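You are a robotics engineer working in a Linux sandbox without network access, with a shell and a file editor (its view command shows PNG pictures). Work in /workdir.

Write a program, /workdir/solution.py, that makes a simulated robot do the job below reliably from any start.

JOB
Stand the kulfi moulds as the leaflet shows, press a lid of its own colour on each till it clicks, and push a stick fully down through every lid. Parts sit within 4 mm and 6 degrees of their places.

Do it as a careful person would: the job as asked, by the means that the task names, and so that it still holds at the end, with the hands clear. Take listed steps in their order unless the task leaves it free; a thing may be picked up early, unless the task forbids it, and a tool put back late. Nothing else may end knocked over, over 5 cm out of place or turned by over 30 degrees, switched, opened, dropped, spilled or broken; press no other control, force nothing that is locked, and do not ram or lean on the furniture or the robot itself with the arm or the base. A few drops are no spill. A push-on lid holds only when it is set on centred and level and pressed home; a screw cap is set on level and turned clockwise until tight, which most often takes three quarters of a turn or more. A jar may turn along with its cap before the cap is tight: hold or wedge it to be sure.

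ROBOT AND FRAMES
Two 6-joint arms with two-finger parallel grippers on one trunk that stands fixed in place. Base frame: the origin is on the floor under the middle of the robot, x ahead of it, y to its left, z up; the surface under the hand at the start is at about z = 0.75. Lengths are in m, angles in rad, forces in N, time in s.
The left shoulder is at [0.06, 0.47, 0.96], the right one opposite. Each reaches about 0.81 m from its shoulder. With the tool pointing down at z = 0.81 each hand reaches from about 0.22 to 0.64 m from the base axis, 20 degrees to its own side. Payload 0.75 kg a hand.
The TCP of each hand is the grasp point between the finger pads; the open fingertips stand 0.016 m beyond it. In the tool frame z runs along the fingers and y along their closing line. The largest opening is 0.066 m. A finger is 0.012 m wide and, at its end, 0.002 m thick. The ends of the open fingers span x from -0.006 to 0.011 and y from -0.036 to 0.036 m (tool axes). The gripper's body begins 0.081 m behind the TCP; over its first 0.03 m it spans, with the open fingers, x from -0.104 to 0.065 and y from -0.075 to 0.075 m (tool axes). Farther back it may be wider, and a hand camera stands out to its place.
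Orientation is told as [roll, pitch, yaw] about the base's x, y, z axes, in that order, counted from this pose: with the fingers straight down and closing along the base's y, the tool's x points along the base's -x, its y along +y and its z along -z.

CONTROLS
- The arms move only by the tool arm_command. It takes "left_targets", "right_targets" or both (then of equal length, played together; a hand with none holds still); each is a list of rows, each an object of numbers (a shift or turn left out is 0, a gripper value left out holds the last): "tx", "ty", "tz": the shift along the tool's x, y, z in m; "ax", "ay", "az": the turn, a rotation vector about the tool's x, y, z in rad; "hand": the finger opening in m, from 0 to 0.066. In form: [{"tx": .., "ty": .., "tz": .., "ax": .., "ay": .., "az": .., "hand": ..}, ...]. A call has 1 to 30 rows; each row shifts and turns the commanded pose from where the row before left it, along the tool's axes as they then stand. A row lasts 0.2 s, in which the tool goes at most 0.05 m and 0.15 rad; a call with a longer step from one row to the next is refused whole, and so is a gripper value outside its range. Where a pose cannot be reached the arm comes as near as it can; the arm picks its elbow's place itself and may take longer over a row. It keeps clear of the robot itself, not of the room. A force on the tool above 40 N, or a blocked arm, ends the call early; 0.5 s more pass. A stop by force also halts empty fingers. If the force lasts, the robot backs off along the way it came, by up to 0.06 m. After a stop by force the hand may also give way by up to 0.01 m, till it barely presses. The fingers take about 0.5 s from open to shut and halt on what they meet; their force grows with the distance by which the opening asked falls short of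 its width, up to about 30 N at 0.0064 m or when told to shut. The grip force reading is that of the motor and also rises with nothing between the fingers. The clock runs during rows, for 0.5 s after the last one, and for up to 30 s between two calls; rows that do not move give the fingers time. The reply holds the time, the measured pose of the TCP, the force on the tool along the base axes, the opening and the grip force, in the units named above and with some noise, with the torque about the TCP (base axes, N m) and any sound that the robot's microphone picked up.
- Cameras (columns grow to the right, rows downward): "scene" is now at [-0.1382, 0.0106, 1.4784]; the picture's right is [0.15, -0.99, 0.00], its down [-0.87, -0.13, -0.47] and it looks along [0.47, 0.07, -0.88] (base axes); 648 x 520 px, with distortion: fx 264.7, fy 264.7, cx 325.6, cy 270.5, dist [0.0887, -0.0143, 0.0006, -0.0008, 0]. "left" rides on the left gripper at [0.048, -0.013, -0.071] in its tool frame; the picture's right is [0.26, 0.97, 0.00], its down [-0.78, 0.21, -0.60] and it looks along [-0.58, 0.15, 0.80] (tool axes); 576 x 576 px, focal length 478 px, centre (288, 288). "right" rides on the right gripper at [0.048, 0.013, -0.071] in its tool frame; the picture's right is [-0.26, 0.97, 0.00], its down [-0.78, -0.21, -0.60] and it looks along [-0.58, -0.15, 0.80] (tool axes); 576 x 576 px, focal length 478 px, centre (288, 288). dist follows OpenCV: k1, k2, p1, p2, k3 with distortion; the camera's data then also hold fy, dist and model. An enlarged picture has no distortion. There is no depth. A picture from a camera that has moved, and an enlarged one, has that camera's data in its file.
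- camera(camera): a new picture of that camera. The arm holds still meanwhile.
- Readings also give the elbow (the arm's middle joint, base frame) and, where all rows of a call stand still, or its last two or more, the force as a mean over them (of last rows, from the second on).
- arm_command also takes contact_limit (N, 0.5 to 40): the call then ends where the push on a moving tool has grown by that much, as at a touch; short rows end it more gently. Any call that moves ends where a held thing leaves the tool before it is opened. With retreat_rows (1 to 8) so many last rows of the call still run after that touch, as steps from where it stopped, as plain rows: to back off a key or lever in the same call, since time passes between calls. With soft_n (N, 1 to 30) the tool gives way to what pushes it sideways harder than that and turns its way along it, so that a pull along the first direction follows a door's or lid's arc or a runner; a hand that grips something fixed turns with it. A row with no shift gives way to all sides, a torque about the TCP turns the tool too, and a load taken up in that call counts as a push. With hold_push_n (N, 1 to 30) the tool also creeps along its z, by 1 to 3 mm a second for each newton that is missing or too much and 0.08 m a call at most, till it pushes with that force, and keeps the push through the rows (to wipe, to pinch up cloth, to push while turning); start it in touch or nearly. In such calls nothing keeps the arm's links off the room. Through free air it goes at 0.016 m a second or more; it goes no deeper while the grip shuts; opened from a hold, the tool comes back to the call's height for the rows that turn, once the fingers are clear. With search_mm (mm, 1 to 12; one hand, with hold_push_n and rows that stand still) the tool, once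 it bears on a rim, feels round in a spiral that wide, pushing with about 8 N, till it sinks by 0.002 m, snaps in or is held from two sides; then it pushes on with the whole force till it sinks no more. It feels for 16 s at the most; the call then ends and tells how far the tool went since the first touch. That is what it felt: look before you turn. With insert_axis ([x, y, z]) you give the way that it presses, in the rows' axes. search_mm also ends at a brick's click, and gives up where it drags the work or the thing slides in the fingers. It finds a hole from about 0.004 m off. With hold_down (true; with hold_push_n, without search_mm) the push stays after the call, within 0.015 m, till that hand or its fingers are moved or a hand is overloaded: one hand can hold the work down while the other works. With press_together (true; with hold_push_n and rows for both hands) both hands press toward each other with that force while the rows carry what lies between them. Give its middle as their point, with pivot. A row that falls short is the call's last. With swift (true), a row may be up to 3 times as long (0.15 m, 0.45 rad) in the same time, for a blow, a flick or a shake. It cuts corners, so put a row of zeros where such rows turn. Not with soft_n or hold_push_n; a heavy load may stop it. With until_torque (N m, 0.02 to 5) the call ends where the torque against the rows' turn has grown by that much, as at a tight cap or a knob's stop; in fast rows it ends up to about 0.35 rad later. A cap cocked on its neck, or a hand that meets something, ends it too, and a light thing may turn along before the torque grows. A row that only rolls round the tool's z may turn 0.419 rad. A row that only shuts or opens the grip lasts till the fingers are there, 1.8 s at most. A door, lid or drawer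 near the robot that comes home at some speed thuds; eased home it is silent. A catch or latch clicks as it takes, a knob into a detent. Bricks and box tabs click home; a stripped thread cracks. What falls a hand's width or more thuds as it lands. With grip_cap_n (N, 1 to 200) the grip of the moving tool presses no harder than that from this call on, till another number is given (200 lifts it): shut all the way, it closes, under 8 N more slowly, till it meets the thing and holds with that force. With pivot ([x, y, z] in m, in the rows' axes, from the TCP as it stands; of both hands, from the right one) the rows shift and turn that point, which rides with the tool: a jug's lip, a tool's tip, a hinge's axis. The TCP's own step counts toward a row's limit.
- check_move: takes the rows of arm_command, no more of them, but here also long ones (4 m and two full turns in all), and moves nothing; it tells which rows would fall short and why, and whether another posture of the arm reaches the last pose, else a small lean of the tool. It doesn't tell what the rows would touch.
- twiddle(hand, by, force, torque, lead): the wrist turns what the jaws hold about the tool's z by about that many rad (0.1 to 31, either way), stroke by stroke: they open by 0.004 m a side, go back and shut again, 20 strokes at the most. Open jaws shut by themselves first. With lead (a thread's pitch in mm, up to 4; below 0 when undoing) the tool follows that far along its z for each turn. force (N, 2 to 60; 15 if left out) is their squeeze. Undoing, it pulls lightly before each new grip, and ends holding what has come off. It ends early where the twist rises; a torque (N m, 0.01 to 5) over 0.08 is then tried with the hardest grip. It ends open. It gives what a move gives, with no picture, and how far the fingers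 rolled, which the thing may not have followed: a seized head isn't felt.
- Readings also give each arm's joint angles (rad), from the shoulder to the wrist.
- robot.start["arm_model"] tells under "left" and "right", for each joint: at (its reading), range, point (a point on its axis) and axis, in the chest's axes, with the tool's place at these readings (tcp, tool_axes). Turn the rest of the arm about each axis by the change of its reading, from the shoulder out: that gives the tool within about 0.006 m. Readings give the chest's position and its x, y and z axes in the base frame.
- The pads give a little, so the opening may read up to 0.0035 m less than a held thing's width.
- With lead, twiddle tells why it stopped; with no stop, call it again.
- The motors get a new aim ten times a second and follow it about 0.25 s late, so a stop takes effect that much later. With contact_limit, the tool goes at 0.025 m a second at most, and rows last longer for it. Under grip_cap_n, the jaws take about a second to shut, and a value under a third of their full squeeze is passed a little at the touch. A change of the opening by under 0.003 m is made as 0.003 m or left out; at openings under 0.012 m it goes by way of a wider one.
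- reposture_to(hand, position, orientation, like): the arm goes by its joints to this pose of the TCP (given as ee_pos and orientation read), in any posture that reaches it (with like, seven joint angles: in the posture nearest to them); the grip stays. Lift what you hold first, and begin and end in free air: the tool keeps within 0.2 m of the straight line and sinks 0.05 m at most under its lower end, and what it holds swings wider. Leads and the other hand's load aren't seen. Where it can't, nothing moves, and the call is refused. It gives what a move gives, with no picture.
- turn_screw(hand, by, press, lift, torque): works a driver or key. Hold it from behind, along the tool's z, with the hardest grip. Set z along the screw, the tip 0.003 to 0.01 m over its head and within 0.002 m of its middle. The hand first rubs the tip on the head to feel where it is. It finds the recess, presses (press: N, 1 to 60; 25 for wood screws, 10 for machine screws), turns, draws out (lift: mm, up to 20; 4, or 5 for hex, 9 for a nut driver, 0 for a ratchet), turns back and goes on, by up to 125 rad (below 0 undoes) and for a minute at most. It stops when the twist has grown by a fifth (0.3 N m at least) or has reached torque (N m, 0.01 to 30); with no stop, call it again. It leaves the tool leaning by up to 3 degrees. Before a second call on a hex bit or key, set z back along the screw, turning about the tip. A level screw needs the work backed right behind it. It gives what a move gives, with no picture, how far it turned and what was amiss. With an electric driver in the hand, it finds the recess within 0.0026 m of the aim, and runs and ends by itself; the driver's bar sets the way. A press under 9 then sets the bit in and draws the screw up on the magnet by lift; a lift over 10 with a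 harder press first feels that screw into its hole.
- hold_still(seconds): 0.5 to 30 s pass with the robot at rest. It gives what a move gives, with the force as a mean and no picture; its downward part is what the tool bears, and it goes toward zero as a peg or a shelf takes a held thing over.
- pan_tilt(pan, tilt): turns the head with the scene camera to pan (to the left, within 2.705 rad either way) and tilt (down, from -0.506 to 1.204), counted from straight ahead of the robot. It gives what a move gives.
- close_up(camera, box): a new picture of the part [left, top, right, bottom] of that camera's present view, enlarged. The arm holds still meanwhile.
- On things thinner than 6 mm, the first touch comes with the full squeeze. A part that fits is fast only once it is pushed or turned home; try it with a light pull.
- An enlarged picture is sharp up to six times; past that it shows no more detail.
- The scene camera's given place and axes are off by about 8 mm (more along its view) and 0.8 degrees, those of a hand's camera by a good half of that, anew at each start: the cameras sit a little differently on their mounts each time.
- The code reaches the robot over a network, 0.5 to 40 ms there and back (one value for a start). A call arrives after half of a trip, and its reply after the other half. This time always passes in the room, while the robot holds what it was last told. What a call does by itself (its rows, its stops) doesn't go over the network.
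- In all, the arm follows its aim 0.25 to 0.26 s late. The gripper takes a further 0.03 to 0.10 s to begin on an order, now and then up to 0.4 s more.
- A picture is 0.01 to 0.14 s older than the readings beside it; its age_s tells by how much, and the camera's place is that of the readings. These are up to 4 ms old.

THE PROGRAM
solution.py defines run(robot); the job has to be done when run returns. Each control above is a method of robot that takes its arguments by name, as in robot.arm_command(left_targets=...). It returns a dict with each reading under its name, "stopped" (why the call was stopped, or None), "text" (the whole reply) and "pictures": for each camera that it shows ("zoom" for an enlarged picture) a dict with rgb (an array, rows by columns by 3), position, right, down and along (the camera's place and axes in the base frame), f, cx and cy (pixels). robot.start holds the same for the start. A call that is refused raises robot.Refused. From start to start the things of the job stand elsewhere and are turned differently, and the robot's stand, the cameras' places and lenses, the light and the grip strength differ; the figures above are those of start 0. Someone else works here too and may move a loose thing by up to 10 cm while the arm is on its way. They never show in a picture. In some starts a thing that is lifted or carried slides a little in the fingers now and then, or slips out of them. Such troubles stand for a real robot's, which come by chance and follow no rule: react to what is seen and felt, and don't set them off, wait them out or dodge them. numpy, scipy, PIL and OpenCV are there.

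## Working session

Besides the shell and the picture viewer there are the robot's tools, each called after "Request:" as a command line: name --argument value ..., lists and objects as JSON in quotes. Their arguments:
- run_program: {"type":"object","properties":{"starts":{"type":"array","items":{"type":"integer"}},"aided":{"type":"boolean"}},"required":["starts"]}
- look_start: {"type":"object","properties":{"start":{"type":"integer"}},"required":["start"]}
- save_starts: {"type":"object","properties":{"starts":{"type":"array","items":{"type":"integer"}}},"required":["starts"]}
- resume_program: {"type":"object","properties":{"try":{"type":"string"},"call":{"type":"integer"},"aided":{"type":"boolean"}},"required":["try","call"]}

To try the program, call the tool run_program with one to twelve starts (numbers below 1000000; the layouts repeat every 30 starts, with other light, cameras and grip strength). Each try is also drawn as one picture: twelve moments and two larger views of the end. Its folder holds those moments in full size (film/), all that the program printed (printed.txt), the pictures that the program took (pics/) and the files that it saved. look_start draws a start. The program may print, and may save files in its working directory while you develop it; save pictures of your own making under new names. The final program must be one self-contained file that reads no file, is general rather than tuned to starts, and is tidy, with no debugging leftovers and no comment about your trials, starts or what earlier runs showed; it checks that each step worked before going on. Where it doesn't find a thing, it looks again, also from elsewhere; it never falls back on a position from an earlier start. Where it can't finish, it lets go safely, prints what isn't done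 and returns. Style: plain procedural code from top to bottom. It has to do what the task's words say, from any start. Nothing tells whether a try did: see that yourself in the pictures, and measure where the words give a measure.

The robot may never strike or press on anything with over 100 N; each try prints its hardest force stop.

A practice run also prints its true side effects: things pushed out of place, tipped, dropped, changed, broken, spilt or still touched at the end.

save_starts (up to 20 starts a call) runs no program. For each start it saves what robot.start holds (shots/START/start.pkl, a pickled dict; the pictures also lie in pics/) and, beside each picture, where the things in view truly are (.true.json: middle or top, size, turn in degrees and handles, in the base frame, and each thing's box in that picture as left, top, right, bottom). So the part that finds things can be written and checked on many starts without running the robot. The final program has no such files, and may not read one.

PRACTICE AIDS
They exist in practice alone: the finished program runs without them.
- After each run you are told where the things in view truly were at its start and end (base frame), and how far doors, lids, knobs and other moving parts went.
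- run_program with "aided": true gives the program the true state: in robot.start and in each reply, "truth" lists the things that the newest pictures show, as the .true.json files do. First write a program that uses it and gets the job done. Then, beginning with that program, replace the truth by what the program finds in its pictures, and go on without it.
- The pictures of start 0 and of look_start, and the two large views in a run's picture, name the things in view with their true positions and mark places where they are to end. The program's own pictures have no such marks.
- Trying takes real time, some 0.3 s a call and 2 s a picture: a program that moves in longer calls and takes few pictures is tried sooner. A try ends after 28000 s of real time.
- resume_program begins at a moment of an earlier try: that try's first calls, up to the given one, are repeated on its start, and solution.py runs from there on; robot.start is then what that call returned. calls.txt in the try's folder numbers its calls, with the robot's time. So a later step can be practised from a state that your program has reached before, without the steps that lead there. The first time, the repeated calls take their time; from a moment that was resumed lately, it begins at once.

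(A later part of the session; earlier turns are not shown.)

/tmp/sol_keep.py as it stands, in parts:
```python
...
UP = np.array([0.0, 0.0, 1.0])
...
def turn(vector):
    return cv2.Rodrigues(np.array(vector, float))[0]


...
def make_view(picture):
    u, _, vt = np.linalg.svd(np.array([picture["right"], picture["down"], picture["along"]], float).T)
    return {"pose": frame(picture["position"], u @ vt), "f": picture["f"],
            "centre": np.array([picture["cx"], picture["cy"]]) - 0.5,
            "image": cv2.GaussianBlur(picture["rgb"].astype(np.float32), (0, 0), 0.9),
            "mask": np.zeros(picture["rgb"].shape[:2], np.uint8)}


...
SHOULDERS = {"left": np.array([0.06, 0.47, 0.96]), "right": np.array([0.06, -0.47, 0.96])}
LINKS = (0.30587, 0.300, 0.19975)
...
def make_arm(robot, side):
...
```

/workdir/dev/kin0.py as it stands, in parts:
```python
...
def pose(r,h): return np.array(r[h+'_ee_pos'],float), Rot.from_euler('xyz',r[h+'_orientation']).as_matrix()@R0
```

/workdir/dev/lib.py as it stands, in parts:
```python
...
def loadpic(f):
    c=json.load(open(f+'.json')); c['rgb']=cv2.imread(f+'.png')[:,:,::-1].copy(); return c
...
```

```bash
cd /workdir && cat dev/mont.py; ls runs/017_start38 | grep -E "^d0(58[6-9]|59|60|61|62)" | grep -v confirm | tr '\n' ' '
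```

```text
import sys,cv2,numpy as np
out=sys.argv[1]; cols=int(sys.argv[2]); sc=float(sys.argv[3])
ims=[cv2.imread(f) for f in sys.argv[4:]]
ims=[cv2.resize(i,None,fx=sc,fy=sc,interpolation=cv2.INTER_AREA if sc<1 else cv2.INTER_CUBIC) for i in ims]
h=max(i.shape[0] for i in ims); w=max(i.shape[1] for i in ims)
rows=(len(ims)+cols-1)//cols
M=np.zeros((rows*h,cols*w,3),np.uint8)
for k,i in enumerate(ims):
    M[k//cols*h:k//cols*h+i.shape[0],k%cols*w:k%cols*w+i.shape[1]]=i
    cv2.putText(M,sys.argv[4+k].split('/')[-1][:-4],(k%cols*w+3,k//cols*h+14),0,0.45,(0,255,255),1)
cv2.imwrite(out,M)
d0588_86_look.jpg d0588_87_refit.jpg d0591_88_look.jpg d0591_89_refit.jpg d0612_02_look.jpg d0612_03_refit.jpg d0616_04_look.jpg d0616_05_refit.jpg 
```

```bash
cd /workdir && ls runs/017_start38 | grep -v "^d0\|^d1\|^f0\|^f1" | head; sed -n 586,602p runs/017_start38/calls.txt | cut -c1-400; cat dev/x*.py | head -5; ls dev; ls runs/019_start41; cat runs/019_start41/printed.txt | head -40
```

```text
calls.txt
film
film.png
log.txt
pics
printed.txt
solution.py
586 718.8 s arm_command
587 726.8 s arm_command
588 726.8 s camera
589 728.2 s arm_command
590 732.2 s arm_command
591 732.2 s camera
592 735.2 s arm_command
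593 738.0 s arm_command
594 740.0 s arm_command
595 743.5 s arm_command
596 744.3 s arm_command
597 750.0 s arm_command
598 753.2 s arm_command
599 754.3 s arm_command
600 755.4 s arm_command
601 756.4 s arm_command
602 757.4 s pan_tilt

def tell(robot,part):
    c=apply(part['pose'],UP*{'mould':.05,'lid':.01,'stick':.0675}[part['kind']])
    t=min((t for t in robot.truth if part['kind'] in t['name']),key=lambda t:np.linalg.norm(t['centre']-c),default=None)
    if t: note('TRUTH',t['name'],'est-true',(c-t['centre'])*1000,'tilt',t['tilt'],'est tilt',float(np.degrees(np.arccos(part['pose'][2,2]))),t['foot_top_z'])
an1.py
an2.py
an3.py
base.py
fake.py
geo0.py
hooks.py
kin0.py
lib.py
mont.py
sm.sh
t1.py
t10.py
t11.py
t12.py
t2.py
t3.py
t4.py
t5.py
t5b.py
t6.py
t7.py
t8.py
t8b.py
t9.py
vis0.py
x1.py
x2.py
x3.py
x4.py
calls.txt
film
film.png
printed.txt
solution.py
['t: 147.7', 'right_ee_pos: [0.5074, -0.2574, 0.9402]', 'right_orientation: [0.021, -0.913, 0.419]', 'right_force: [8.7, 4.5, -4.7]', 'right_ft_torque: [0.11, -0.09, -0.02]', 'right_gripper_width: 0.066', 'right_gripper_force: 0.0', 'right_joint angles: [0.443, 0.145, 0.0, 2.096, -0.178, -0.012, 0.192]', 'right_elbow: [0.1521, -0.4261, 1.248]', "right hand out of reach, approached as far as the arm can: row 11 (row 11: the arm can't take that pose from this posture; short by 0.027 m and 0.07 rad)", "right joints allow a turn about the tool's z of: [4.014, -5.236]", 'head pan, tilt: [-0.002, 0.85]']
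```

```bash
cd /workdir && cat dev/lib.py; cat dev/t6.py; ls runs/017_start38/pics | sed -n 1,3p; ls runs/017_start38/pics | wc -l
```

```text
import glob,pickle,json,sys,time
exec(''.join(open(f).read() for f in sorted(glob.glob('/workdir/src/[a-y]_*.py'))))
def note(*a): pass
def show(*a): pass
np.set_printoptions(precision=4,suppress=True,linewidth=200)
OFF={0:(0,0),1:(0,-.2),2:(.05,-.2),3:(.05,-.1),4:(.1,-.05),5:(.1,-.2),6:(.05,0),7:(.05,0),8:(.15,-.1),9:(.15,-.15),10:(.15,-.05),22:(.15,-.05),28:(.15,-.05),29:(.15,-.05),11:(.05,-.15),25:(.05,-.15),12:(.05,-.1),23:(.05,-.1),24:(.05,-.1),13:(0,-.05),21:(0,-.05),14:(.1,0),19:(.1,0),15:(0,-.15),26:(0,-.15),16:(0,-.2),17:(.1,-.1),18:(.1,-.1),20:(0,-.1),27:(.1,-.05)}
def true_world(s):
    o=np.r_[OFF[s%30],0]; W=[]
    for x,cs in ((.395,'green pink yellow'),(.475,'yellow green pink')):
        for y,c in zip((.275,.35,.425),cs.split()): W.append({'kind':'mould','colour':c,'pose':frame(o+[x,y,.759])})
    for y,cs in ((-.19,'pink green pink'),(-.272,'yellow green yellow')):
        for x,c in zip((.417,.495,.573),cs.split()): W.append({'kind':'lid','colour':c,'pose':frame(o+[x,y,.759])})
    for k in range(6): W.append({'kind':'stick','pose':frame(o+[.33,-.085-.04*k,.765])})
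    for k,p in (('mould block',(.435,.35)),('stick block',(.33,-.185)),('leaflet',(.725,.094))): W.append({'kind':k,'pose':frame(o+[*p,.759])})
    W.append({'kind':'rack','pose':frame(o+[.4625,-.0025,.759])})
    return W
def loadpic(f):
    c=json.load(open(f+'.json')); c['rgb']=cv2.imread(f+'.png')[:,:,::-1].copy(); return c
def draw(v,*E,sc=1,flip=False):
    im=cv2.resize(np.clip(v['image'][:,:,::-1],0,255).astype(np.uint8),None,fx=sc,fy=sc,interpolation=cv2.INTER_CUBIC if sc>=1 else cv2.INTER_AREA)
    if 'mask' in v:
        cs,_=cv2.findContours(cv2.resize(v['mask'],None,fx=sc,fy=sc,interpolation=0),cv2.RETR_LIST,cv2.CHAIN_APPROX_SIMPLE); cv2.drawContours(im,cs,-1,(255,0,255),1)
    for e in E:
        if len(e)==0: continue
        o,s,a=find_edges(v,e,2)
        for u,oo,ss in zip(project(v,e[:,:3]),o,s):
            cv2.circle(im,tuple(np.round(((u+.5)*sc-.5)*16).astype(int).tolist()),18,(255,60,0) if ss>0 and abs(oo)<1 else (0,0,255),-1,cv2.LINE_AA,4)
    return im[::-1,::-1] if flip else im
def mont(ims,cols,out='/workdir/pics/m1.png'):
    h=max(i.shape[0] for i in ims); w=max(i.shape[1] for i in ims); rows=(len(ims)+cols-1)//cols
    M=np.zeros((rows*h,cols*w,3),np.uint8)
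    for k,i in enumerate(ims): M[k//cols*h:k//cols*h+i.shape[0],k%cols*w:k%cols*w+i.shape[1]]=i
    cv2.imwrite(out,M)
def fixed_of(W,o):
    F=[[*p['pose'][:2,3],0,0,0,.056 if p['kind']=='mould' else .038,.80] for p in W if p['kind'] in('mould','stick')]
    return F+[[.658+.05+o[0],.095+o[1],0,.05,.215,0,1.06]]
from lib import *
class Rb: pass
rb=Rb(); rb.start=pickle.load(open(f'/workdir/shots/0/start.pkl','rb'))
arms=[make_arm(rb,h) for h in SHOULDERS]
seen=set()
for s in range(30):
  if OFF[s] in seen: continue
  seen.add(OFF[s]); W=true_world(s); world={'parts':W}; rack=W[-1]; out=[]; t0=time.time()
  spots=apply(rack['pose'],[[-.13,y,0] for y in (0.02,.06,.1,.14)]+[[x,.175,0] for x in (-.08,-.03)])
  used=[]
  for kind in ('mould','lid','stick'):
    for k in range(6):
      col=['green','yellow','pink'][k//2]; hole=apply(rack['pose'],HOLES[k])
      tgt,rise={'mould':(hole+UP*.002,.07),'lid':(hole+UP*.092,.025),'stick':(hole+UP*.075,.05)}[kind]
      cand=[p for p in W if p['kind']==kind and p.get('colour',col)==col and not any(p is u for u in used)]
      if kind=='stick': cand=[cand[0],cand[-1]]
      best=min(((plan(world,a,p,p['pose'][:3,3],tgt,rise),p) for a in arms for p in cand),key=lambda x:x[0]['cost']); b,p=best
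      d=lambda b:f"{b['arm']['side'][0]}{b['tilt']/DEG:.0f}"+(f"h{b['height']*1000:.0f}" if kind=='stick' else '')+f"({b['cost']:.0f})" if b['cost']<1e9 else 'X'
      txt=d(b); c=b['cost']
      if c>12 and kind!='stick':
        for q in cand:
          for sp in spots:
            b2=min((plan(world,a,q,sp,tgt,rise) for a in arms),key=lambda x:x['cost'])
            if b2['cost']+8>c: continue
            b1=min((plan(world,a,q,q['pose'][:3,3],sp,.02) for a in arms),key=lambda x:x['cost'])
            if b1['cost']+b2['cost']+8<c: c=b1['cost']+b2['cost']+8; txt=d(b1)+'>'+d(b2); p=q
      out.append(txt); used.append(p); p['pose']=frame(tgt if kind!='stick' else hole+UP*.012); p.pop('sunk to',0)
    out.append('|')
  print(OFF[s],' '.join(out),round(time.time()-t0))
000_left.json
000_left.png
000_right.json
972
```

```bash
cd /workdir/dev && cat > t13.py <<'E'
from lib import *
class Rb: pass
rb=Rb(); rb.start=pickle.load(open(f'/workdir/shots/0/start.pkl','rb'))
arm=make_arm(rb,'right')
def ik(pose):
    wrist = pose[:3, 3] - LINKS[2] * pose[:3, 2] - SHOULDERS['right']
    bend = np.arccos(np.clip((wrist @ wrist - LINKS[0] ** 2 - LINKS[1] ** 2) / (2 * LINKS[0] * LINKS[1]), -1, 1))
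    swing = np.arctan2(wrist[1], wrist[0])
    lift = -np.arctan2(wrist[2], np.hypot(wrist[0], wrist[1])) - bend / 2
    rest = (turn(UP * swing) @ turn([0, lift + bend, 0])).T @ (pose[:3, 2::-1] * [1, 1, -1])
    sign = -np.copysign(1, rest[2, 0])
    return np.array([swing,lift,bend,np.arctan2(sign * rest[1, 0], -sign * rest[2, 0]),sign * np.arccos(min(1, rest[0, 0])),np.arctan2(sign * rest[0, 1], sign * rest[0, 2])])
import os
for s,lo,hi in((38,586,740),(39,496,680),(40,604,700)):
  print(s)
  for f in sorted(glob.glob(f'/workdir/runs/017_start{s}/pics/*_right.json')):
    n=int(os.path.basename(f).split('_')[0])
    if lo<=n<=hi:
        c=loadpic(f[:-5]); T=make_view(c)['pose']@np.linalg.inv(arm['stated mount']); print(n,T[:3,3],ik(T))
E
python3 t13.py; grep -v "confirm\|colour\|scan" ../runs/017_start39/log.txt | awk -F'[][]' '$2>=496 && $2<=545' | cut -c1-175 | head -60
```

```text
38
589 [ 0.6478 -0.1776  0.8915] [ 0.4233 -0.559   0.7563  0.1698  0.8389 -0.4693]
595 [ 0.5598 -0.2898  0.8744] [ 0.3594 -0.7859  1.1327 -0.0407  1.0621 -0.2949]
597 [ 0.5659 -0.2902  0.7864] [ 0.3372 -0.6364  1.1806  0.015   0.8552 -0.3536]
604 [ 0.5659 -0.2865  0.8045] [ 0.3447 -0.6637  1.1639  0.0111  0.9014 -0.3465]
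607 [ 0.5736 -0.1775  0.909 ] [ 0.5197 -0.5661  0.6205 -0.006   1.3513 -0.3084]
616 [ 0.5761 -0.1816  0.8941] [ 0.512  -0.5711  0.6804 -0.0079  1.2842 -0.3219]
622 [ 0.5776 -0.1775  0.8931] [ 0.5169 -0.5508  0.646  -0.008   1.3006 -0.3179]
633 [ 0.4447 -0.3799  0.9408] [ 0.2335 -1.5405  2.2213 -0.1895  0.0376  0.084 ]
636 [ 0.4684 -0.374   0.915 ] [ 0.2308 -1.3969  2.1558  0.0065 -0.0173 -0.1097]
657 [ 0.4406 -0.3665  0.9013] [ 0.2213 -1.4284  2.2058  1.0782  0.099  -1.2501]
661 [ 0.4349 -0.3659  0.8555] [ 0.223  -1.2943  2.2697 -0.5383 -0.1826  0.3521]
683 [ 0.4015 -0.3823  0.9106] [ 0.2106 -1.5889  2.3538  1.1448  0.0792 -1.2836]
687 [ 0.4002 -0.3842  0.9069] [ 0.2105 -1.5828  2.3583  1.1182  0.0715 -1.2468]
714 [ 0.3901 -0.3903  0.9314] [ 0.2918 -1.699   2.4626  0.6696 -0.1507 -0.5818]
718 [ 0.4244 -0.3901  0.9106] [ 0.2498 -1.5025  2.3981  0.2255 -0.2867 -0.1586]
39
497 [ 0.6488 -0.2375  0.8994] [ 0.3061 -0.6947  1.0118  0.36    0.6799 -0.5236]
503 [ 0.6481 -0.2396  0.8999] [ 0.3052 -0.6996  1.0165  0.349   0.6816 -0.5056]
510 [ 0.5789 -0.3496  0.8202] [ 0.1165 -0.4166  0.6702  0.3013  1.5349 -2.291 ]
513 [ 0.5676 -0.3415  0.7905] [ 0.1269 -0.4134  0.772   0.3252  1.4392 -2.2881]
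518 [ 0.565  -0.3411  0.806 ] [ 0.129  -0.4466  0.7827  0.3221  1.463  -2.2804]
521 [ 0.5715 -0.2352  0.919 ] [ 0.3773 -0.831   1.0924  0.1806  0.9809 -0.3712]
529 [ 0.5729 -0.2317  0.897 ] [ 0.3888 -0.801   1.1159  0.1646  0.9225 -0.3619]
535 [ 0.5721 -0.2315  0.8998] [ 0.3884 -0.81    1.1235  0.1696  0.9178 -0.3605]
546 [ 0.4508 -0.4355  0.9501] [ 0.0847 -1.5745  2.2302  0.1547  0.0412 -0.1073]
549 [ 0.4749 -0.4405  0.926 ] [ 0.0683 -1.4356  2.1927 -0.0774 -0.074   0.1284]
572 [ 0.4198 -0.4711  0.957 ] [ 0.1329 -1.6817  2.2702 -0.9299  0.3098  1.1007]
575 [ 0.4397 -0.481   0.9314] [ 0.0886 -1.5482  2.2399 -1.1657  0.2452  1.3437]
604 [ 0.3978 -0.4619  0.939 ] [ 0.179  -1.7071  2.3437 -0.9757  0.3211  1.1836]
607 [ 0.4221 -0.4799  0.9139] [ 0.1208 -1.5482  2.3064 -1.3538  0.2774  1.5555]
635 [ 0.4088 -0.4688  0.9364] [ 0.1668 -1.6625  2.347  -1.2812  0.3008  1.4933]
639 [ 0.4334 -0.4824  0.91  ] [ 0.1059 -1.5012  2.307   1.4223 -0.2654 -1.24  ]
667 [ 0.4232 -0.4674  0.933 ] [ 0.1617 -1.603   2.3452  1.4639 -0.2855 -1.2568]
671 [ 0.4454 -0.4809  0.9033] [ 0.1105 -1.4375  2.3057  1.0598 -0.3114 -0.8742]
40
604 [ 0.5744 -0.1357  0.8932] [ 0.5655 -0.584   0.7287  0.0369  1.1159 -0.0665]
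611 [ 0.5761 -0.1342  0.8943] [ 0.5672 -0.5828  0.7249  0.0331  1.1083 -0.0606]
655 [ 0.4392 -0.3676  0.8879] [ 0.2621 -1.3951  2.211   0.107   0.0317 -0.1042]
658 [ 0.4605 -0.3529  0.871 ] [ 0.2853 -1.2791  2.1299 -0.1608  0.0093  0.1657]
679 [ 0.4262 -0.3666  0.8792] [ 0.2783 -1.4023  2.245  -0.176   0.0328  0.1816]
682 [ 0.4559 -0.3531  0.8676] [ 0.2894 -1.2801  2.132  -0.1409  0.0338  0.1491]
[496] STEP lid near right 0 True
[496] PLAN stick None right 50 5.637 False
[498] look r 104 0.8942 [-1.0 2.8 -2.4 0.4 -9.9 4.3] [0.5 0.2 0.3]
[498] refit stick 29 0.7931 [ 0.1 0.1 0.0 -0.4 0.1 0.0] [1.4 0.2 0.7]
[501] look r 57 0.7719 [ 0.3 -1.4 -0.5 -3.1 0.4 -1.2] [0.6 0.2 0.2]
[501] refit stick 32 0.7812 [ 0.0 0.0 -0.0 -0.5 0.0 0.0] [1.5 0.2 0.6]
[509] settle False 8 [-16.6 -12.6 87.9]
[509] pre-close [-16.6 -12.6 87.9]
[510] LOST 0
[510] STEP stick far left 0 False
[520] SURVEY True [0, 0, 0]
[520] PLAN stick None right 50 4.345 False
[523] look r 29 0.8276 [-1.0 5.7 -1.5 11.6 6.4 18.2] [2.0 1.0 1.3]
[523] refit stick 29 0.7931 [ 0.1 0.1 0.0 -0.4 0.0 -0.0] [1.4 0.2 0.7]
[526] look r 35 0.8 [-0.3 1.9 0.1 -2.3 0.0 2.4] [2.1 0.7 1.1]
[526] refit stick 35 0.8 [-0.0 0.0 -0.0 -0.6 -0.0 -0.0] [1.6 0.2 0.6]
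[539] settle False 13 [-89.7 -10.8 29.3]
[539] pre-close [-89.7 -10.8 29.3]
[540] LOST 0
[540] STEP stick far left 1 False
```

```bash
cd /workdir && f(){ echo "--- $1 $2 $3"; grep -v "confirm\|colour\|scan" runs/017_start$1/log.txt | awk -F'[][]' -v a=$2 -v b=$3 '$2>=a && $2<=b' | cut -c1-165; }; f 38 38 90 | head -40; f 38 410 436 | tail -16; f 39 129 160 | tail -18
```

```text
--- 38 38 90
[38] look l 404 0.7475 [-1.4 1.0 -1.4 -3.1 -6.2 -1.8] [0.1 0.1 0.2]
[38] refit mould 143 0.8951 [ 0.1 -0.0 -0.2 -0.1 1.1 0.0] [0.1 0.1 0.2]
[38] sits [ 0.1 -0.0 -0.2] 0.06533
[38] TRUTH green kulfi mould est-true [-2.6 -5.6 -0.2] base None tilt 0 est tilt 0.06533 [0.759, 0.859]
[38] PLAN mould green right 50 6.303 False
[41] mount right [-5.2 4.6 5.0 -2.4 1.8 -3.0] 0.9634
[42] look r 374 0.869 [ 3.1 12.2 -6.0 -85.6 -42.2 60.0] [1.1 0.8 0.9]
[44] look r 398 0.6558 [-4.9 1.1 -1.0 0.7 -3.1 -4.7] [0.2 0.2 0.2]
[44] refit mould 111 0.7748 [-0.2 0.0 0.0 -2.8 1.2 -0.0] [0.2 0.2 0.1]
[46] look r 200 0.755 [-0.6 -0.1 0.8 -3.2 0.8 -3.5] [0.2 0.2 0.1]
[46] refit mould 92 0.7391 [-0.1 -0.0 0.1 -0.1 -0.4 0.0] [0.2 0.2 0.1]
[47] settle True 1 [1.1 0.1 0.7]
[47] pre-close [1.1 0.1 0.7]
[50] held True 71 0.7606 [-0.1 -0.1 -0.4 -2.5 3.7 0.3] [0.4 0.4 0.4]
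[50] STEP mould far left 0 False
[59] SURVEY True [0, 0, 0]
[59] STEP mould far left 1 False
[67] SURVEY True [0, 0, 0]
[67] STEP mould far left 2 False
[75] SURVEY True [0, 0, 0]
[77] refit rack 186 0.9731 [-0.0 -0.0 -0.0 0.0 -0.0 -0.3] [0.3 0.1 0.2]
[78] look r 150 0.7667 [ 5.4  1.1  5.9 11.3 -30.0 15.3] [0.4 0.4 0.3]
[78] held True 71 0.4085 [-0.1 0.1 0.1 -0.9 -0.5 -0.9] [0.3 0.2 0.3]
[78] held True 71 0.75 [ 0.7 -0.4 -0.9 5.9 18.0 -0.7] [0.6 0.3 0.5]
[78] held False 14 0 [-0.0 0.0 0.0 -0.1 -0.2 -0.0] [0.7 0.5 0.5]
[78] hover 0 True [-15.3 -10.3  0.2] grip [ 0.5 -0.0 1.4 -1.5 23.3 0.5]
[78] TRUTH green kulfi mould est-true [-5.1 -5.4 -2.0] base None tilt 5 est tilt 5.236 [0.769, 0.873]
[80] settle True 2 [ 0.9 0.5 -2.6]
[82] look r 162 0.7143 [-0.0 0.3 -0.5 1.4 -0.1 4.4] [0.6 0.4 0.3]
[82] held True 71 0.7465 [-0.0 -0.0 0.0 0.2 0.1 -0.7] [0.5 0.2 0.3]
[82] held False 0 0 [0.0 0.0 0.0 0.0 0.0 0.0] [0.8 0.5 0.4]
[82] hover 1 True [ 0.8 0.4 -1.5] grip [ 0.5 -0.1 1.4 -1.0 23.4 1.0]
[82] TRUTH green kulfi mould est-true [-5.3 -5.4 -1.5] base None tilt 1 est tilt 0.2588 [0.768, 0.869]
[83] lower [1.2 0.1 1.4]
[87] look r 332 0.5422 [ 0.7 -0.1 -1.2 -4.1 -8.9 -2.6] [0.3 0.1 0.1]
[87] look r 331 0.5753 [ 0.9 -0.2 -1.3 -3.6 -9.1 -1.7] [0.2 0.1 0.1]
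[87] refit mould 117 0.6923 [ 0.2 -0.1 -0.1 5.1 18.7 0.0] [0.2 0.1 0.1]
[87] sits [ 0.2 -0.1 -0.1] 1.109
[87] TRUTH green kulfi mould est-true [-6.5 -5.7 -0.1] base None tilt 0 est tilt 1.109 [0.759, 0.859]
[421] refit mould 47 0.6383 [ 0.2 0.8 0.0 0.2 0.3 -0.0] [0.5 0.1 0.3]
[421] held True 102 0.7255 [-0.0 -0.0 -0.0 0.0 0.0 0.1] [0.2 0.1 0.1]
[421] held False 0 0 [0.0 0.0 0.0 0.0 0.0 0.0] [0.4 0.2 0.2]
[421] hover 0 True [ 0.2 3.3 11.8] grip [-0.1 -0.0 0.0 5.7 0.5 -3.2]
[421] TRUTH yellow kulfi lid est-true [-3.0 -4.6 -1.2] base [-5.3 -5.0 -0.0] tilt 1 est tilt 0.5046 [0.887, 0.908]
[425] settle True 4 [-0.1 0.2 0.9]
[427] look r 108 0.3889 [ 0.0 -0.4 0.8 1.2 -2.7 2.9] [0.4 0.2 0.3]
[427] look r 108 0.3889 [ 0.1 -0.4 0.8 1.3 -2.6 3.1] [0.4 0.2 0.3]
[427] refit mould 36 0.8889 [-0.3 -0.8 -0.0 -0.0 -0.0 0.0] [0.3 0.2 0.2]
[427] refit mould 48 0.46 [ 0.8 0.7 -1.0 0.2 -0.4 -0.0] [0.6 0.2 0.4]
[427] held True 102 0.7255 [-0.0 -0.0 -0.0 -0.1 0.1 0.0] [0.2 0.1 0.1]
[427] held False 0 0 [0.0 0.0 0.0 0.0 0.0 0.0] [1.1 1.0 1.0]
[427] hover 1 False [-0.3 1.2 1.5] grip [-0.1 -0.0 0.0 5.7 0.7 -3.3]
[427] TRUTH yellow kulfi lid est-true [-3.9 -4.6 -1.5] base [-5.6 -5.8 -0.0] tilt 1 est tilt 0.2743 [0.877, 0.897]
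[427] STEP lid far middle 0 False
[436] SURVEY True [0, 0, 0]
[137] settle True 3 [-0.7 0.2 -0.6]
[137] pre-close [-0.7 0.2 -0.6]
[140] held True 97 0.7629 [ 0.1  0.2 -0.6 -13.9 -9.3 -3.8] [0.2 0.1 0.1]
[142] refit rack 503 0.7197 [-0.1 -0.3 0.0 -0.1 -0.1 -1.5] [0.2 0.1 0.2]
[143] look r 41 0.875 [-1.9 -0.7 -0.8 -3.8 -1.0 14.4] [1.8 1.0 1.7]
[143] held True 97 0.7113 [-0.1 -0.0 0.0 0.2 -0.6 0.2] [0.1 0.1 0.1]
[143] held False 65 0.8 [-0.4 0.0 0.0 -0.6 -2.8 -2.2] [0.8 0.4 0.6]
[143] hover 0 True [ 0.1 4.5 13.4] grip [ 0.2 0.1 0.5 15.5 3.5 -6.5]
[143] TRUTH yellow kulfi mould est-true [ 1.7 4.9 -0.6] base None tilt 1 est tilt 1.05 [0.844, 0.945]
[148] settle True 5 [0.9 0.4 0.7]
[150] look r 53 0.8679 [-0.2 -0.4 -0.3 1.0 -0.5 1.9] [1.0 0.6 0.9]
[150] held True 97 0.7423 [-0.0 -0.0 0.0 0.1 -0.2 0.0] [0.1 0.1 0.1]
[150] held False 68 0.8971 [-0.5 0.0 0.2 -1.2 -3.0 -2.4] [0.5 0.3 0.4]
[150] hover 1 True [0.3 0.8 1.5] grip [ 0.2 0.1 0.5 15.7 3.1 -6.6]
[150] TRUTH yellow kulfi mould est-true [ 1.9 4.7 -0.5] base None tilt 0 est tilt 0.2579 [0.832, 0.932]
[151] lower [1.4 2.6 7.8]
[151] STEP mould far middle 0 False
[160] SURVEY True [0, 0, 0]
```

```bash
cd /workdir && f(){ echo "--- $1 $2 $3"; grep -v "confirm\|colour\|scan" runs/017_start$1/log.txt | awk -F'[][]' -v a=$2 -v b=$3 '$2>=a && $2<=b' | cut -c1-165; }; f 40 182 201; f 40 325 376 | head -30; f 40 407 440 | head -30
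```

```text
--- 40 182 201
[182] look l 607 0.6672 [ 0.0 2.0 0.8 -2.3 2.9 -7.9] [0.2 0.1 0.3]
[182] refit mould 127 0.9606 [-2.2 -0.1 -0.3 4.5 -9.4 -0.0] [0.1 0.1 0.2]
[182] sits [-2.2 -0.1 -0.3] 0.5969
[182] TRUTH pink kulfi mould est-true [ 6.5 4.5 -0.3] base None tilt 0 est tilt 0.5969 [0.759, 0.859]
[182] PLAN mould pink right 44 2.673 False
[185] look r 185 0.6595 [ 2.1 1.2 0.1 -4.2 -1.9 8.6] [0.2 0.2 0.2]
[185] refit mould 103 0.7184 [-0.1 0.1 -0.1 -0.8 2.6 0.0] [0.2 0.2 0.1]
[187] look r 122 0.6475 [0.1 0.1 0.2 0.9 3.3 3.4] [0.2 0.1 0.1]
[187] refit mould 94 0.6596 [ 0.0 0.0 -0.0 1.4 -0.1 -0.0] [0.1 0.1 0.1]
[188] settle True 1 [-0.3 -0.7 -1.4]
[188] pre-close [-0.3 -0.7 -1.4]
[190]   >> stopped in row 7 (right hand): the held thing left the tool; the commanded pose is now the measured one ['stopped in row 7 (right hand): the held thing le
[190] LOST 0
[190] STEP mould far right 0 False
[201] SURVEY True [0, 0, 0]
[201] PLAN mould pink right 44 2.669 False
--- 40 325 376
[325] STEP lid far left 0 True
[325] PLAN lid green right 28 12.14 [485.0  0.0 759.0]
[328] look r 263 0.7376 [ 1.1 0.1 -0.8 2.0 -3.9 2.5] [0.1 0.2 0.3]
[328] refit lid 126 0.7857 [-0.0 0.0 0.0 0.0 0.8 0.0] [0.2 0.1 0.2]
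[330] look r 223 0.6188 [ 0.1 0.1 0.3 -1.6 1.3 0.7] [0.1 0.1 0.1]
[330] refit lid 115 0.6348 [-0.0 -0.0 0.1 1.5 -2.4 -0.0] [0.1 0.1 0.1]
[332] settle True 2 [-0.4 -0.1 -1.5]
[332] pre-close [-0.4 -0.1 -1.5]
[335] held True 104 0.6731 [ 0.1 0.1 0.3 7.6 -2.9 0.9] [0.1 0.1 0.1]
[337] refit rack 331 0.429 [ 0.3 0.3 -0.0 0.0 -0.0 -1.7] [0.3 0.2 0.2]
[337] STEP lid near left 0 False
[346] SURVEY True [0, 0, 0]
[346] STEP lid near left 1 False
[354] SURVEY True [0, 0, 0]
[354] STEP lid near left 2 False
[362] SURVEY True [0, 0, 0]
[364] refit rack 382 0.7487 [ 0.1 0.0 -0.0 0.0 0.0 -0.3] [0.3 0.1 0.2]
[365] look r 223 0.7534 [ 0.7 -0.1 1.1 0.9 4.1 -2.0] [0.3 0.4 0.2]
[365] held True 104 0.5385 [-0.0 0.0 -0.0 0.4 0.3 0.9] [0.1 0.1 0.1]
[365] held True 104 0.6538 [-0.1 0.0 -0.1 0.4 2.2 0.0] [0.1 0.1 0.1]
[365] held False 0 0 [0.0 0.0 0.0 0.0 0.0 0.0] [0.4 0.4 0.2]
[365] hover 0 True [-3.1 3.8 13.8] grip [-0.1 0.0 -0.1 -4.1 -4.6 1.1]
[365] TRUTH green kulfi lid est-true [ 5.7 6.9 -1.2] base None tilt 1 est tilt 1.227 [0.783, 0.804]
[367] settle True 2 [ 1.4 -1.2 -0.1]
[369] look r 143 0.6853 [ 0.1 0.1 -0.0 0.1 -0.6 -0.5] [0.5 0.4 0.2]
[369] held True 104 0.5865 [-0.0 -0.0 0.0 -0.5 0.1 0.1] [0.1 0.1 0.1]
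[369] held True 104 0.6827 [-0.2 -0.0 0.1 -0.8 2.5 0.1] [0.2 0.1 0.1]
[369] held False 0 0 [0.0 0.0 0.0 0.0 0.0 0.0] [0.5 0.4 0.2]
[369] hover 1 True [ 1.0 -1.0 -0.3] grip [-0.0 -0.0 -0.3 -2.9 -2.4 0.4]
--- 40 407 440
[407] STEP lid near left 3 True
[407] PLAN lid yellow right 50 12.2 False
[410] look r 159 0.3522 [ 0.1 -0.5 -1.2 2.4 0.2 -2.5] [0.7 0.7 0.5]
[410] look r 159 0.3585 [ 0.1 -0.4 -1.2 2.3 0.1 -2.2] [0.7 0.7 0.5]
[410] look r 161 0.2812 [ 4.0  0.3  0.7 -36.2  1.0 23.7] [1.6 1.3 0.7]
[410] STEP lid far middle 0 False
[419] SURVEY True [0, 0, 0]
[419] PLAN lid yellow right 50 17.42 False
[421] look r 712 0.6292 [ 2.6 -0.5 -0.6 11.3 1.6 8.1] [0.1 0.2 0.1]
[421] refit lid 118 0.7373 [-0.0 0.1 0.1 0.3 -0.6 -0.0] [0.1 0.2 0.1]
[423] look r 632 0.5775 [ 0.1 -0.0 0.4 -1.3 -1.2 1.4] [0.1 0.1 0.1]
[423] refit lid 117 0.735 [ 0.0 -0.0 -0.0 -0.4 -1.8 -0.0] [0.1 0.1 0.1]
[425] settle True 2 [ 0.0 0.3 -0.1]
[425] pre-close [ 0.0 0.3 -0.1]
[428] held True 100 0.7 [-0.3 0.6 1.1 6.4 0.7 -0.6] [0.1 0.2 0.1]
[430] refit rack 760 0.6684 [-0.0 -0.0 -0.0 0.0 0.0 1.4] [0.2 0.1 0.2]
[431] look r 53 0.566 [-1.9 -2.0 1.3 -7.3 -1.1 15.0] [1.3 0.6 0.8]
[431] refit mould 68 0.8824 [ 0.0 -0.8 -0.0 -0.1 -0.0 0.0] [0.4 0.2 0.2]
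[431] refit mould 13 0 [0.0 0.0 0.0 0.0 0.0 0.0] [2.0 2.0 1.0]
[431] held True 100 0.18 [ 0.0 0.0 -0.0 -0.3 0.3 0.3] [0.1 0.1 0.1]
[431] held True 48 0.5625 [-0.1 -0.1 -0.3 -2.8 4.7 0.2] [0.4 0.2 0.5]
[431] held True 99 0.4747 [ -0.6 -0.4  0.4  5.7 -11.6 -0.2] [0.2 0.2 0.1]
[431] held False 0 0 [0.0 0.0 0.0 0.0 0.0 0.0] [1.3 0.6 0.8]
[431] hover 0 False [ 5.9 -1.2 20.9] grip [-1.3 0.2 -0.3 1.1 -6.3 -0.6]
[431] TRUTH yellow kulfi lid est-true [ 8.9 6.4 -1.4] base [ 6.0 4.6 -0.3] tilt 0 est tilt 0.2598 [0.896, 0.916]
[431] STEP lid far middle 1 False
[440] SURVEY True [0, 0, 0]
```

```bash
cd /workdir && python3 dev/mont.py pics/m1.png 3 0.9 runs/017_start40/d0410_*look.jpg runs/017_start38/d0427_*look.jpg runs/017_start40/d0337*refit.jpg runs/017_start40/d0431*held.jpg $(ls runs/017_start40/d0431*look.jpg)
```

```text
(no output)
```

View /workdir/pics/m1.png

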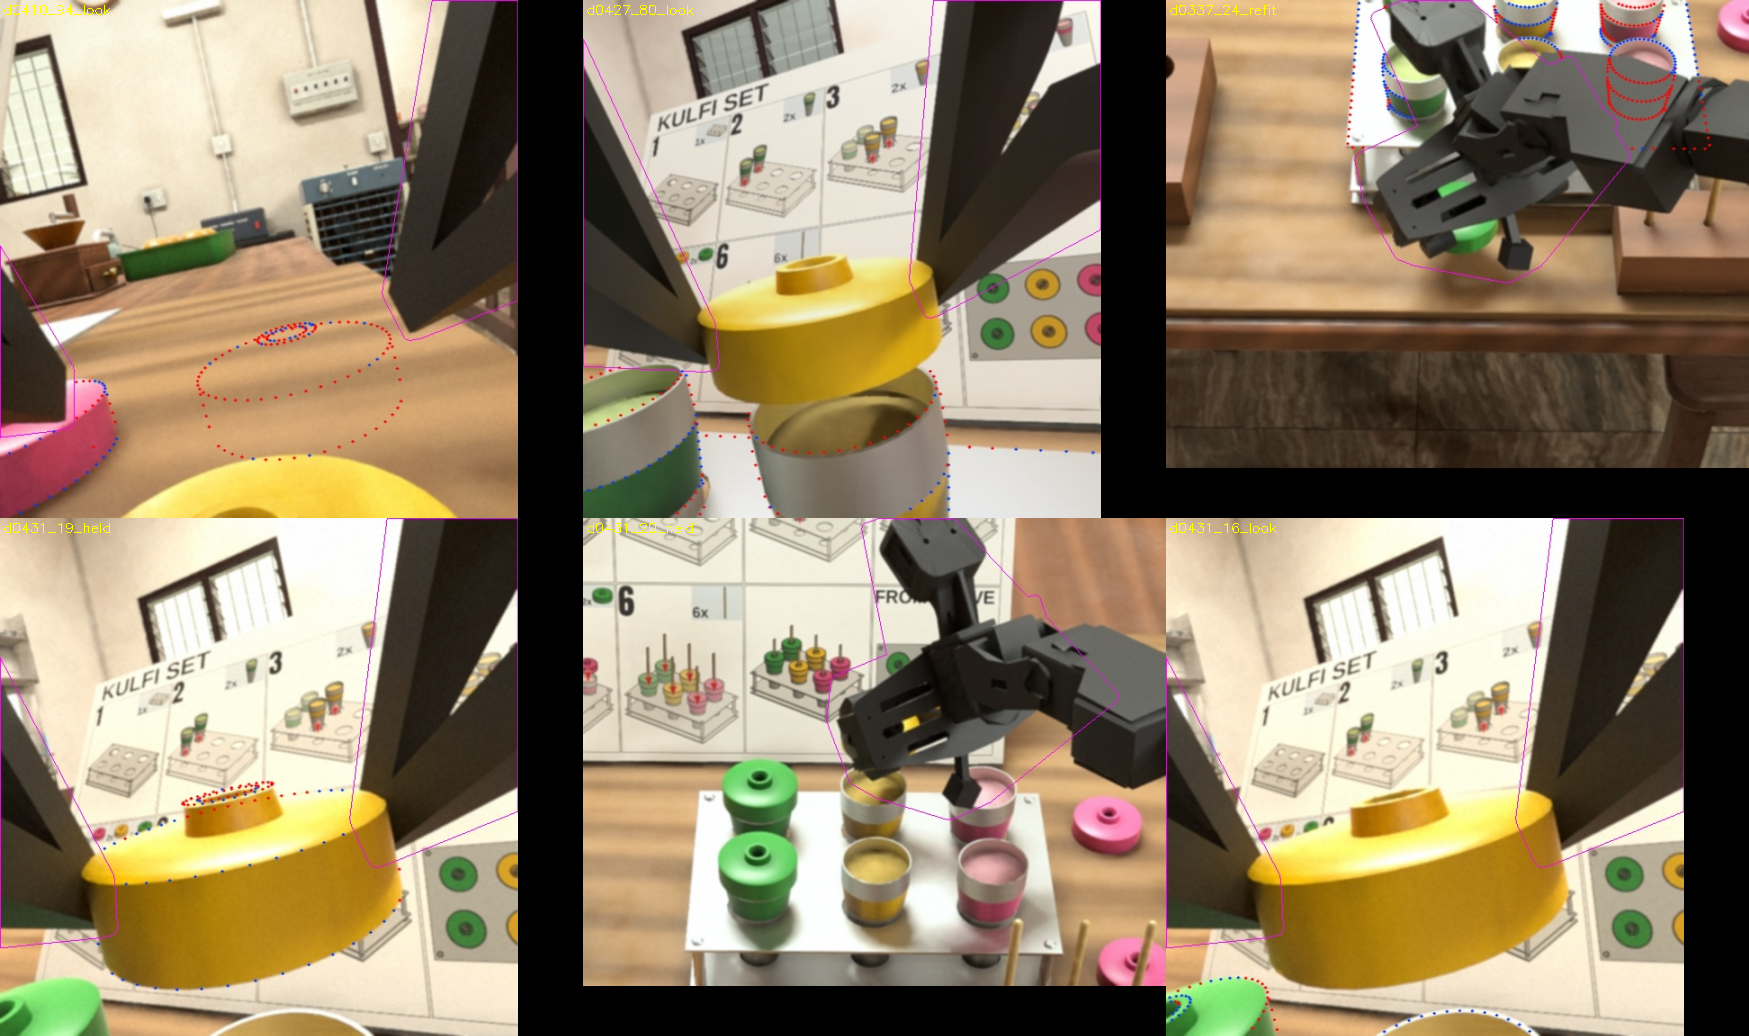

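View /workdir/runs/017_start43/film.png

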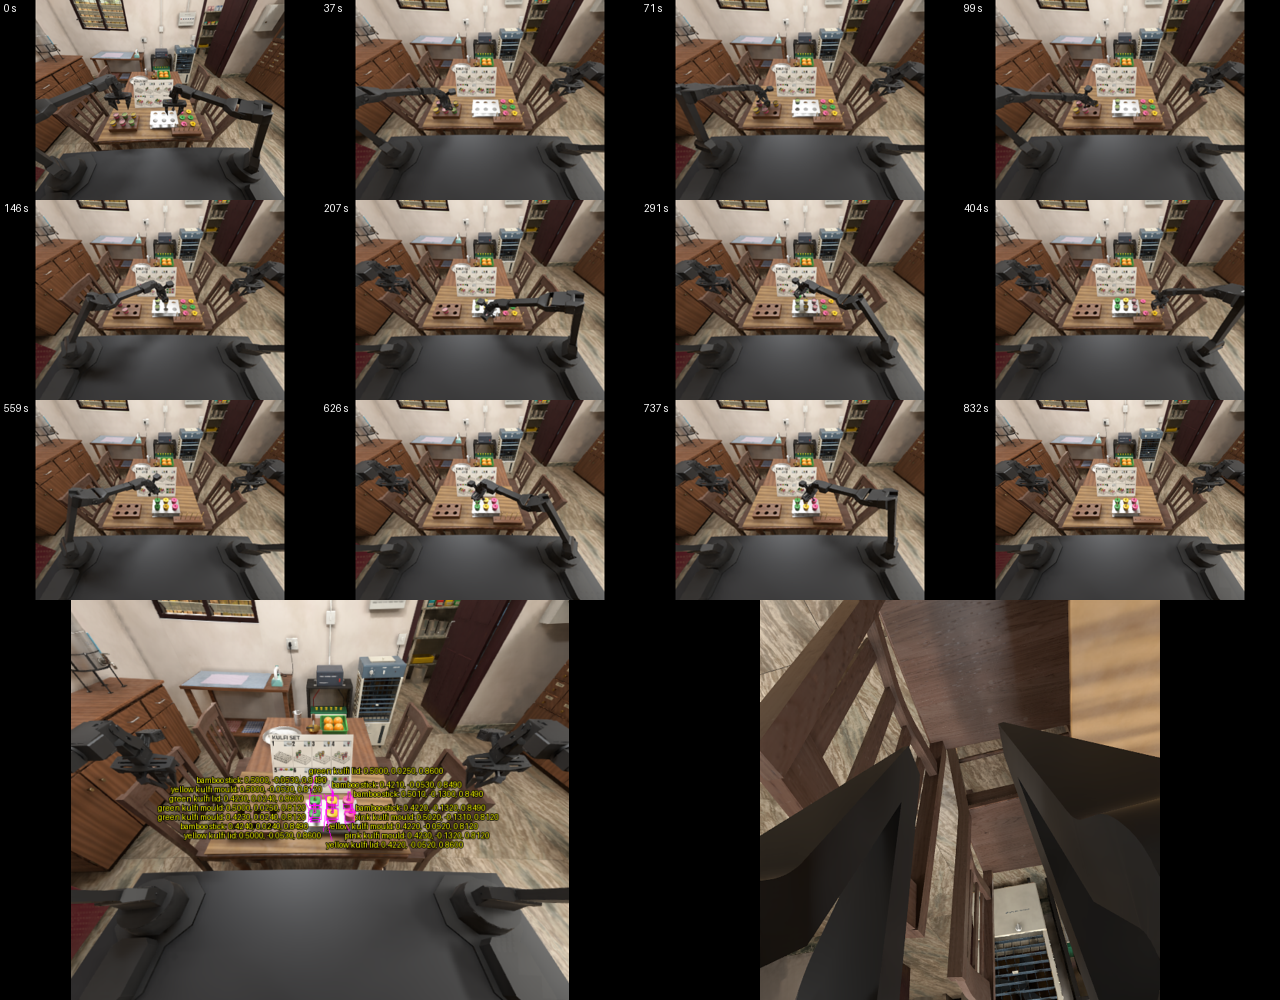

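```bash
cd /workdir && python3 -c "
import pickle
s=pickle.load(open('shots/0/start.pkl','rb'))
print(s['arm_model']['right'])
print([k for k in s])
"; cat shots/0/pics/000_scene.true.json | head -c 1800; ls runs/017_start43/film; tail -3 runs/017_start43/calls.txt; grep -c camera runs/017_start43/calls.txt; grep -c close_up runs/017_start43/calls.txt
```

```text
{'at': [1.00723, 0.78313, 0.0, 0.61854, 0.0007, 1.76523, 0.99833], 'range': [[-3.05433, 3.05433], [-1.81514, 1.22173], [0.0, 0.0], [0.03491, 3.10669], [-3.05433, 3.05433], [-1.8326, 2.19911], [-3.05433, 3.05433]], 'point': [[0.06, -0.47, -0.0481], [0.06, -0.47, 0.0], [0.06, -0.47, 0.0], [0.1956, -0.2554, 0.1706], [0.3009, -0.0887, 0.2042], [0.3536, -0.0054, 0.2211], [0.3521, -0.0076, 0.1164]], 'axis': [[0.0, 0.0, 1.0], [-0.8453, 0.5342, 0.0], [0.0, 0.0, 0.0], [-0.8453, 0.5342, 0.0], [0.5266, 0.8333, 0.1683], [-0.8454, 0.5341, 0.0007], [-0.0141, -0.0211, -0.9997]], 'slides': [False, False, False, False, False, False, False], 'tcp': [0.3509, -0.0096, 0.0214], 'tool_axes': [[-0.9999, -0.0081, 0.0135], [-0.0084, 0.9997, -0.021], [-0.0133, -0.0211, -0.9997]]}
['stopped', 'text', 't', 'left_ee_pos', 'left_orientation', 'left_force', 'left_ft_torque', 'left_gripper_width', 'left_gripper_force', 'left_joint angles', 'left_elbow', 'right_ee_pos', 'right_orientation', 'right_force', 'right_ft_torque', 'right_gripper_width', 'right_gripper_force', 'right_joint angles', 'right_elbow', 'chest position', 'chest axes', 'head pan, tilt', 'pictures', 'arm_model']
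{"time_s": 0.0, "things": [{"name": "green kulfi mould", "centre": [0.475, 0.35, 0.809], "size": [0.046, 0.046, 0.1], "yaw": -90.0, "tilt": 0, "foot_top_z": [0.759, 0.859], "box": [248, 176, 264, 198]}, {"name": "bamboo stick", "centre": [0.33, -0.085, 0.832], "size": [0.006, 0.006, 0.135], "yaw": -90.0, "tilt": 0, "foot_top_z": [0.765, 0.9], "box": [383, 223, 391, 244]}, {"name": "green kulfi mould", "centre": [0.395, 0.275, 0.809], "size": [0.046, 0.046, 0.1], "yaw": -90.0, "tilt": 0, "foot_top_z": [0.759, 0.859], "box": [264, 197, 280, 219]}, {"name": "bamboo stick", "centre": [0.33, -0.125, 0.832], "size": [0.006, 0.006, 0.135], "yaw": -90.0, "tilt": 0, "foot_top_z": [0.765, 0.9], "box": [396, 224, 406, 246]}, {"name": "yellow kulfi mould", "centre": [0.395, 0.425, 0.809], "size": [0.046, 0.046, 0.1], "yaw": -90.0, "tilt": 0, "foot_top_z": [0.759, 0.859], "box": [217, 192, 236, 214]}, {"name": "bamboo stick", "centre": [0.33, -0.165, 0.832], "size": [0.006, 0.006, 0.135], "yaw": -90.0, "tilt": 0, "foot_top_z": [0.765, 0.9], "box": [409, 226, 421, 247]}, {"name": "yellow kulfi mould", "centre": [0.475, 0.275, 0.809], "size": [0.046, 0.046, 0.1], "yaw": -90.0, "tilt": 0, "foot_top_z": [0.759, 0.859], "box": [270, 179, 286, 201]}, {"name": "bamboo stick", "centre": [0.33, -0.205, 0.832], "size": [0.006, 0.006, 0.135], "yaw": -90.0, "tilt": 0, "foot_top_z": [0.765, 0.9], "box": [423, 227, 436, 249]}, {"name": "pink kulfi mould", "centre": [0.475, 0.425, 0.809], "size": [0.046, 0.046, 0.1], "yaw": -90.0, "tilt": 0, "foot_top_z": [0.759, 0.859], "box": [225, 174, 243, 195]}, {"name": "bamboo stick", "centre": [0.33, -0.245, 0.832], "size": [0.006, 0.006, 0.135], "yaw": -90.0, "tilt": 0, "foot_top_z": [0.765, 0.9], "box": [437, 229, 452, 251]}, {"name": "pink kulfi mould",00_0s.png
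01_37s.png
02_71s.png
03_99s.png
04_146s.png
05_207s.png
06_291s.png
07_404s.png
08_559s.png
09_626s.png
10_737s.png
11_832s.png
639 828.1 s arm_command
640 832.5 s arm_command
641 832.5 s close_up
121
59
```

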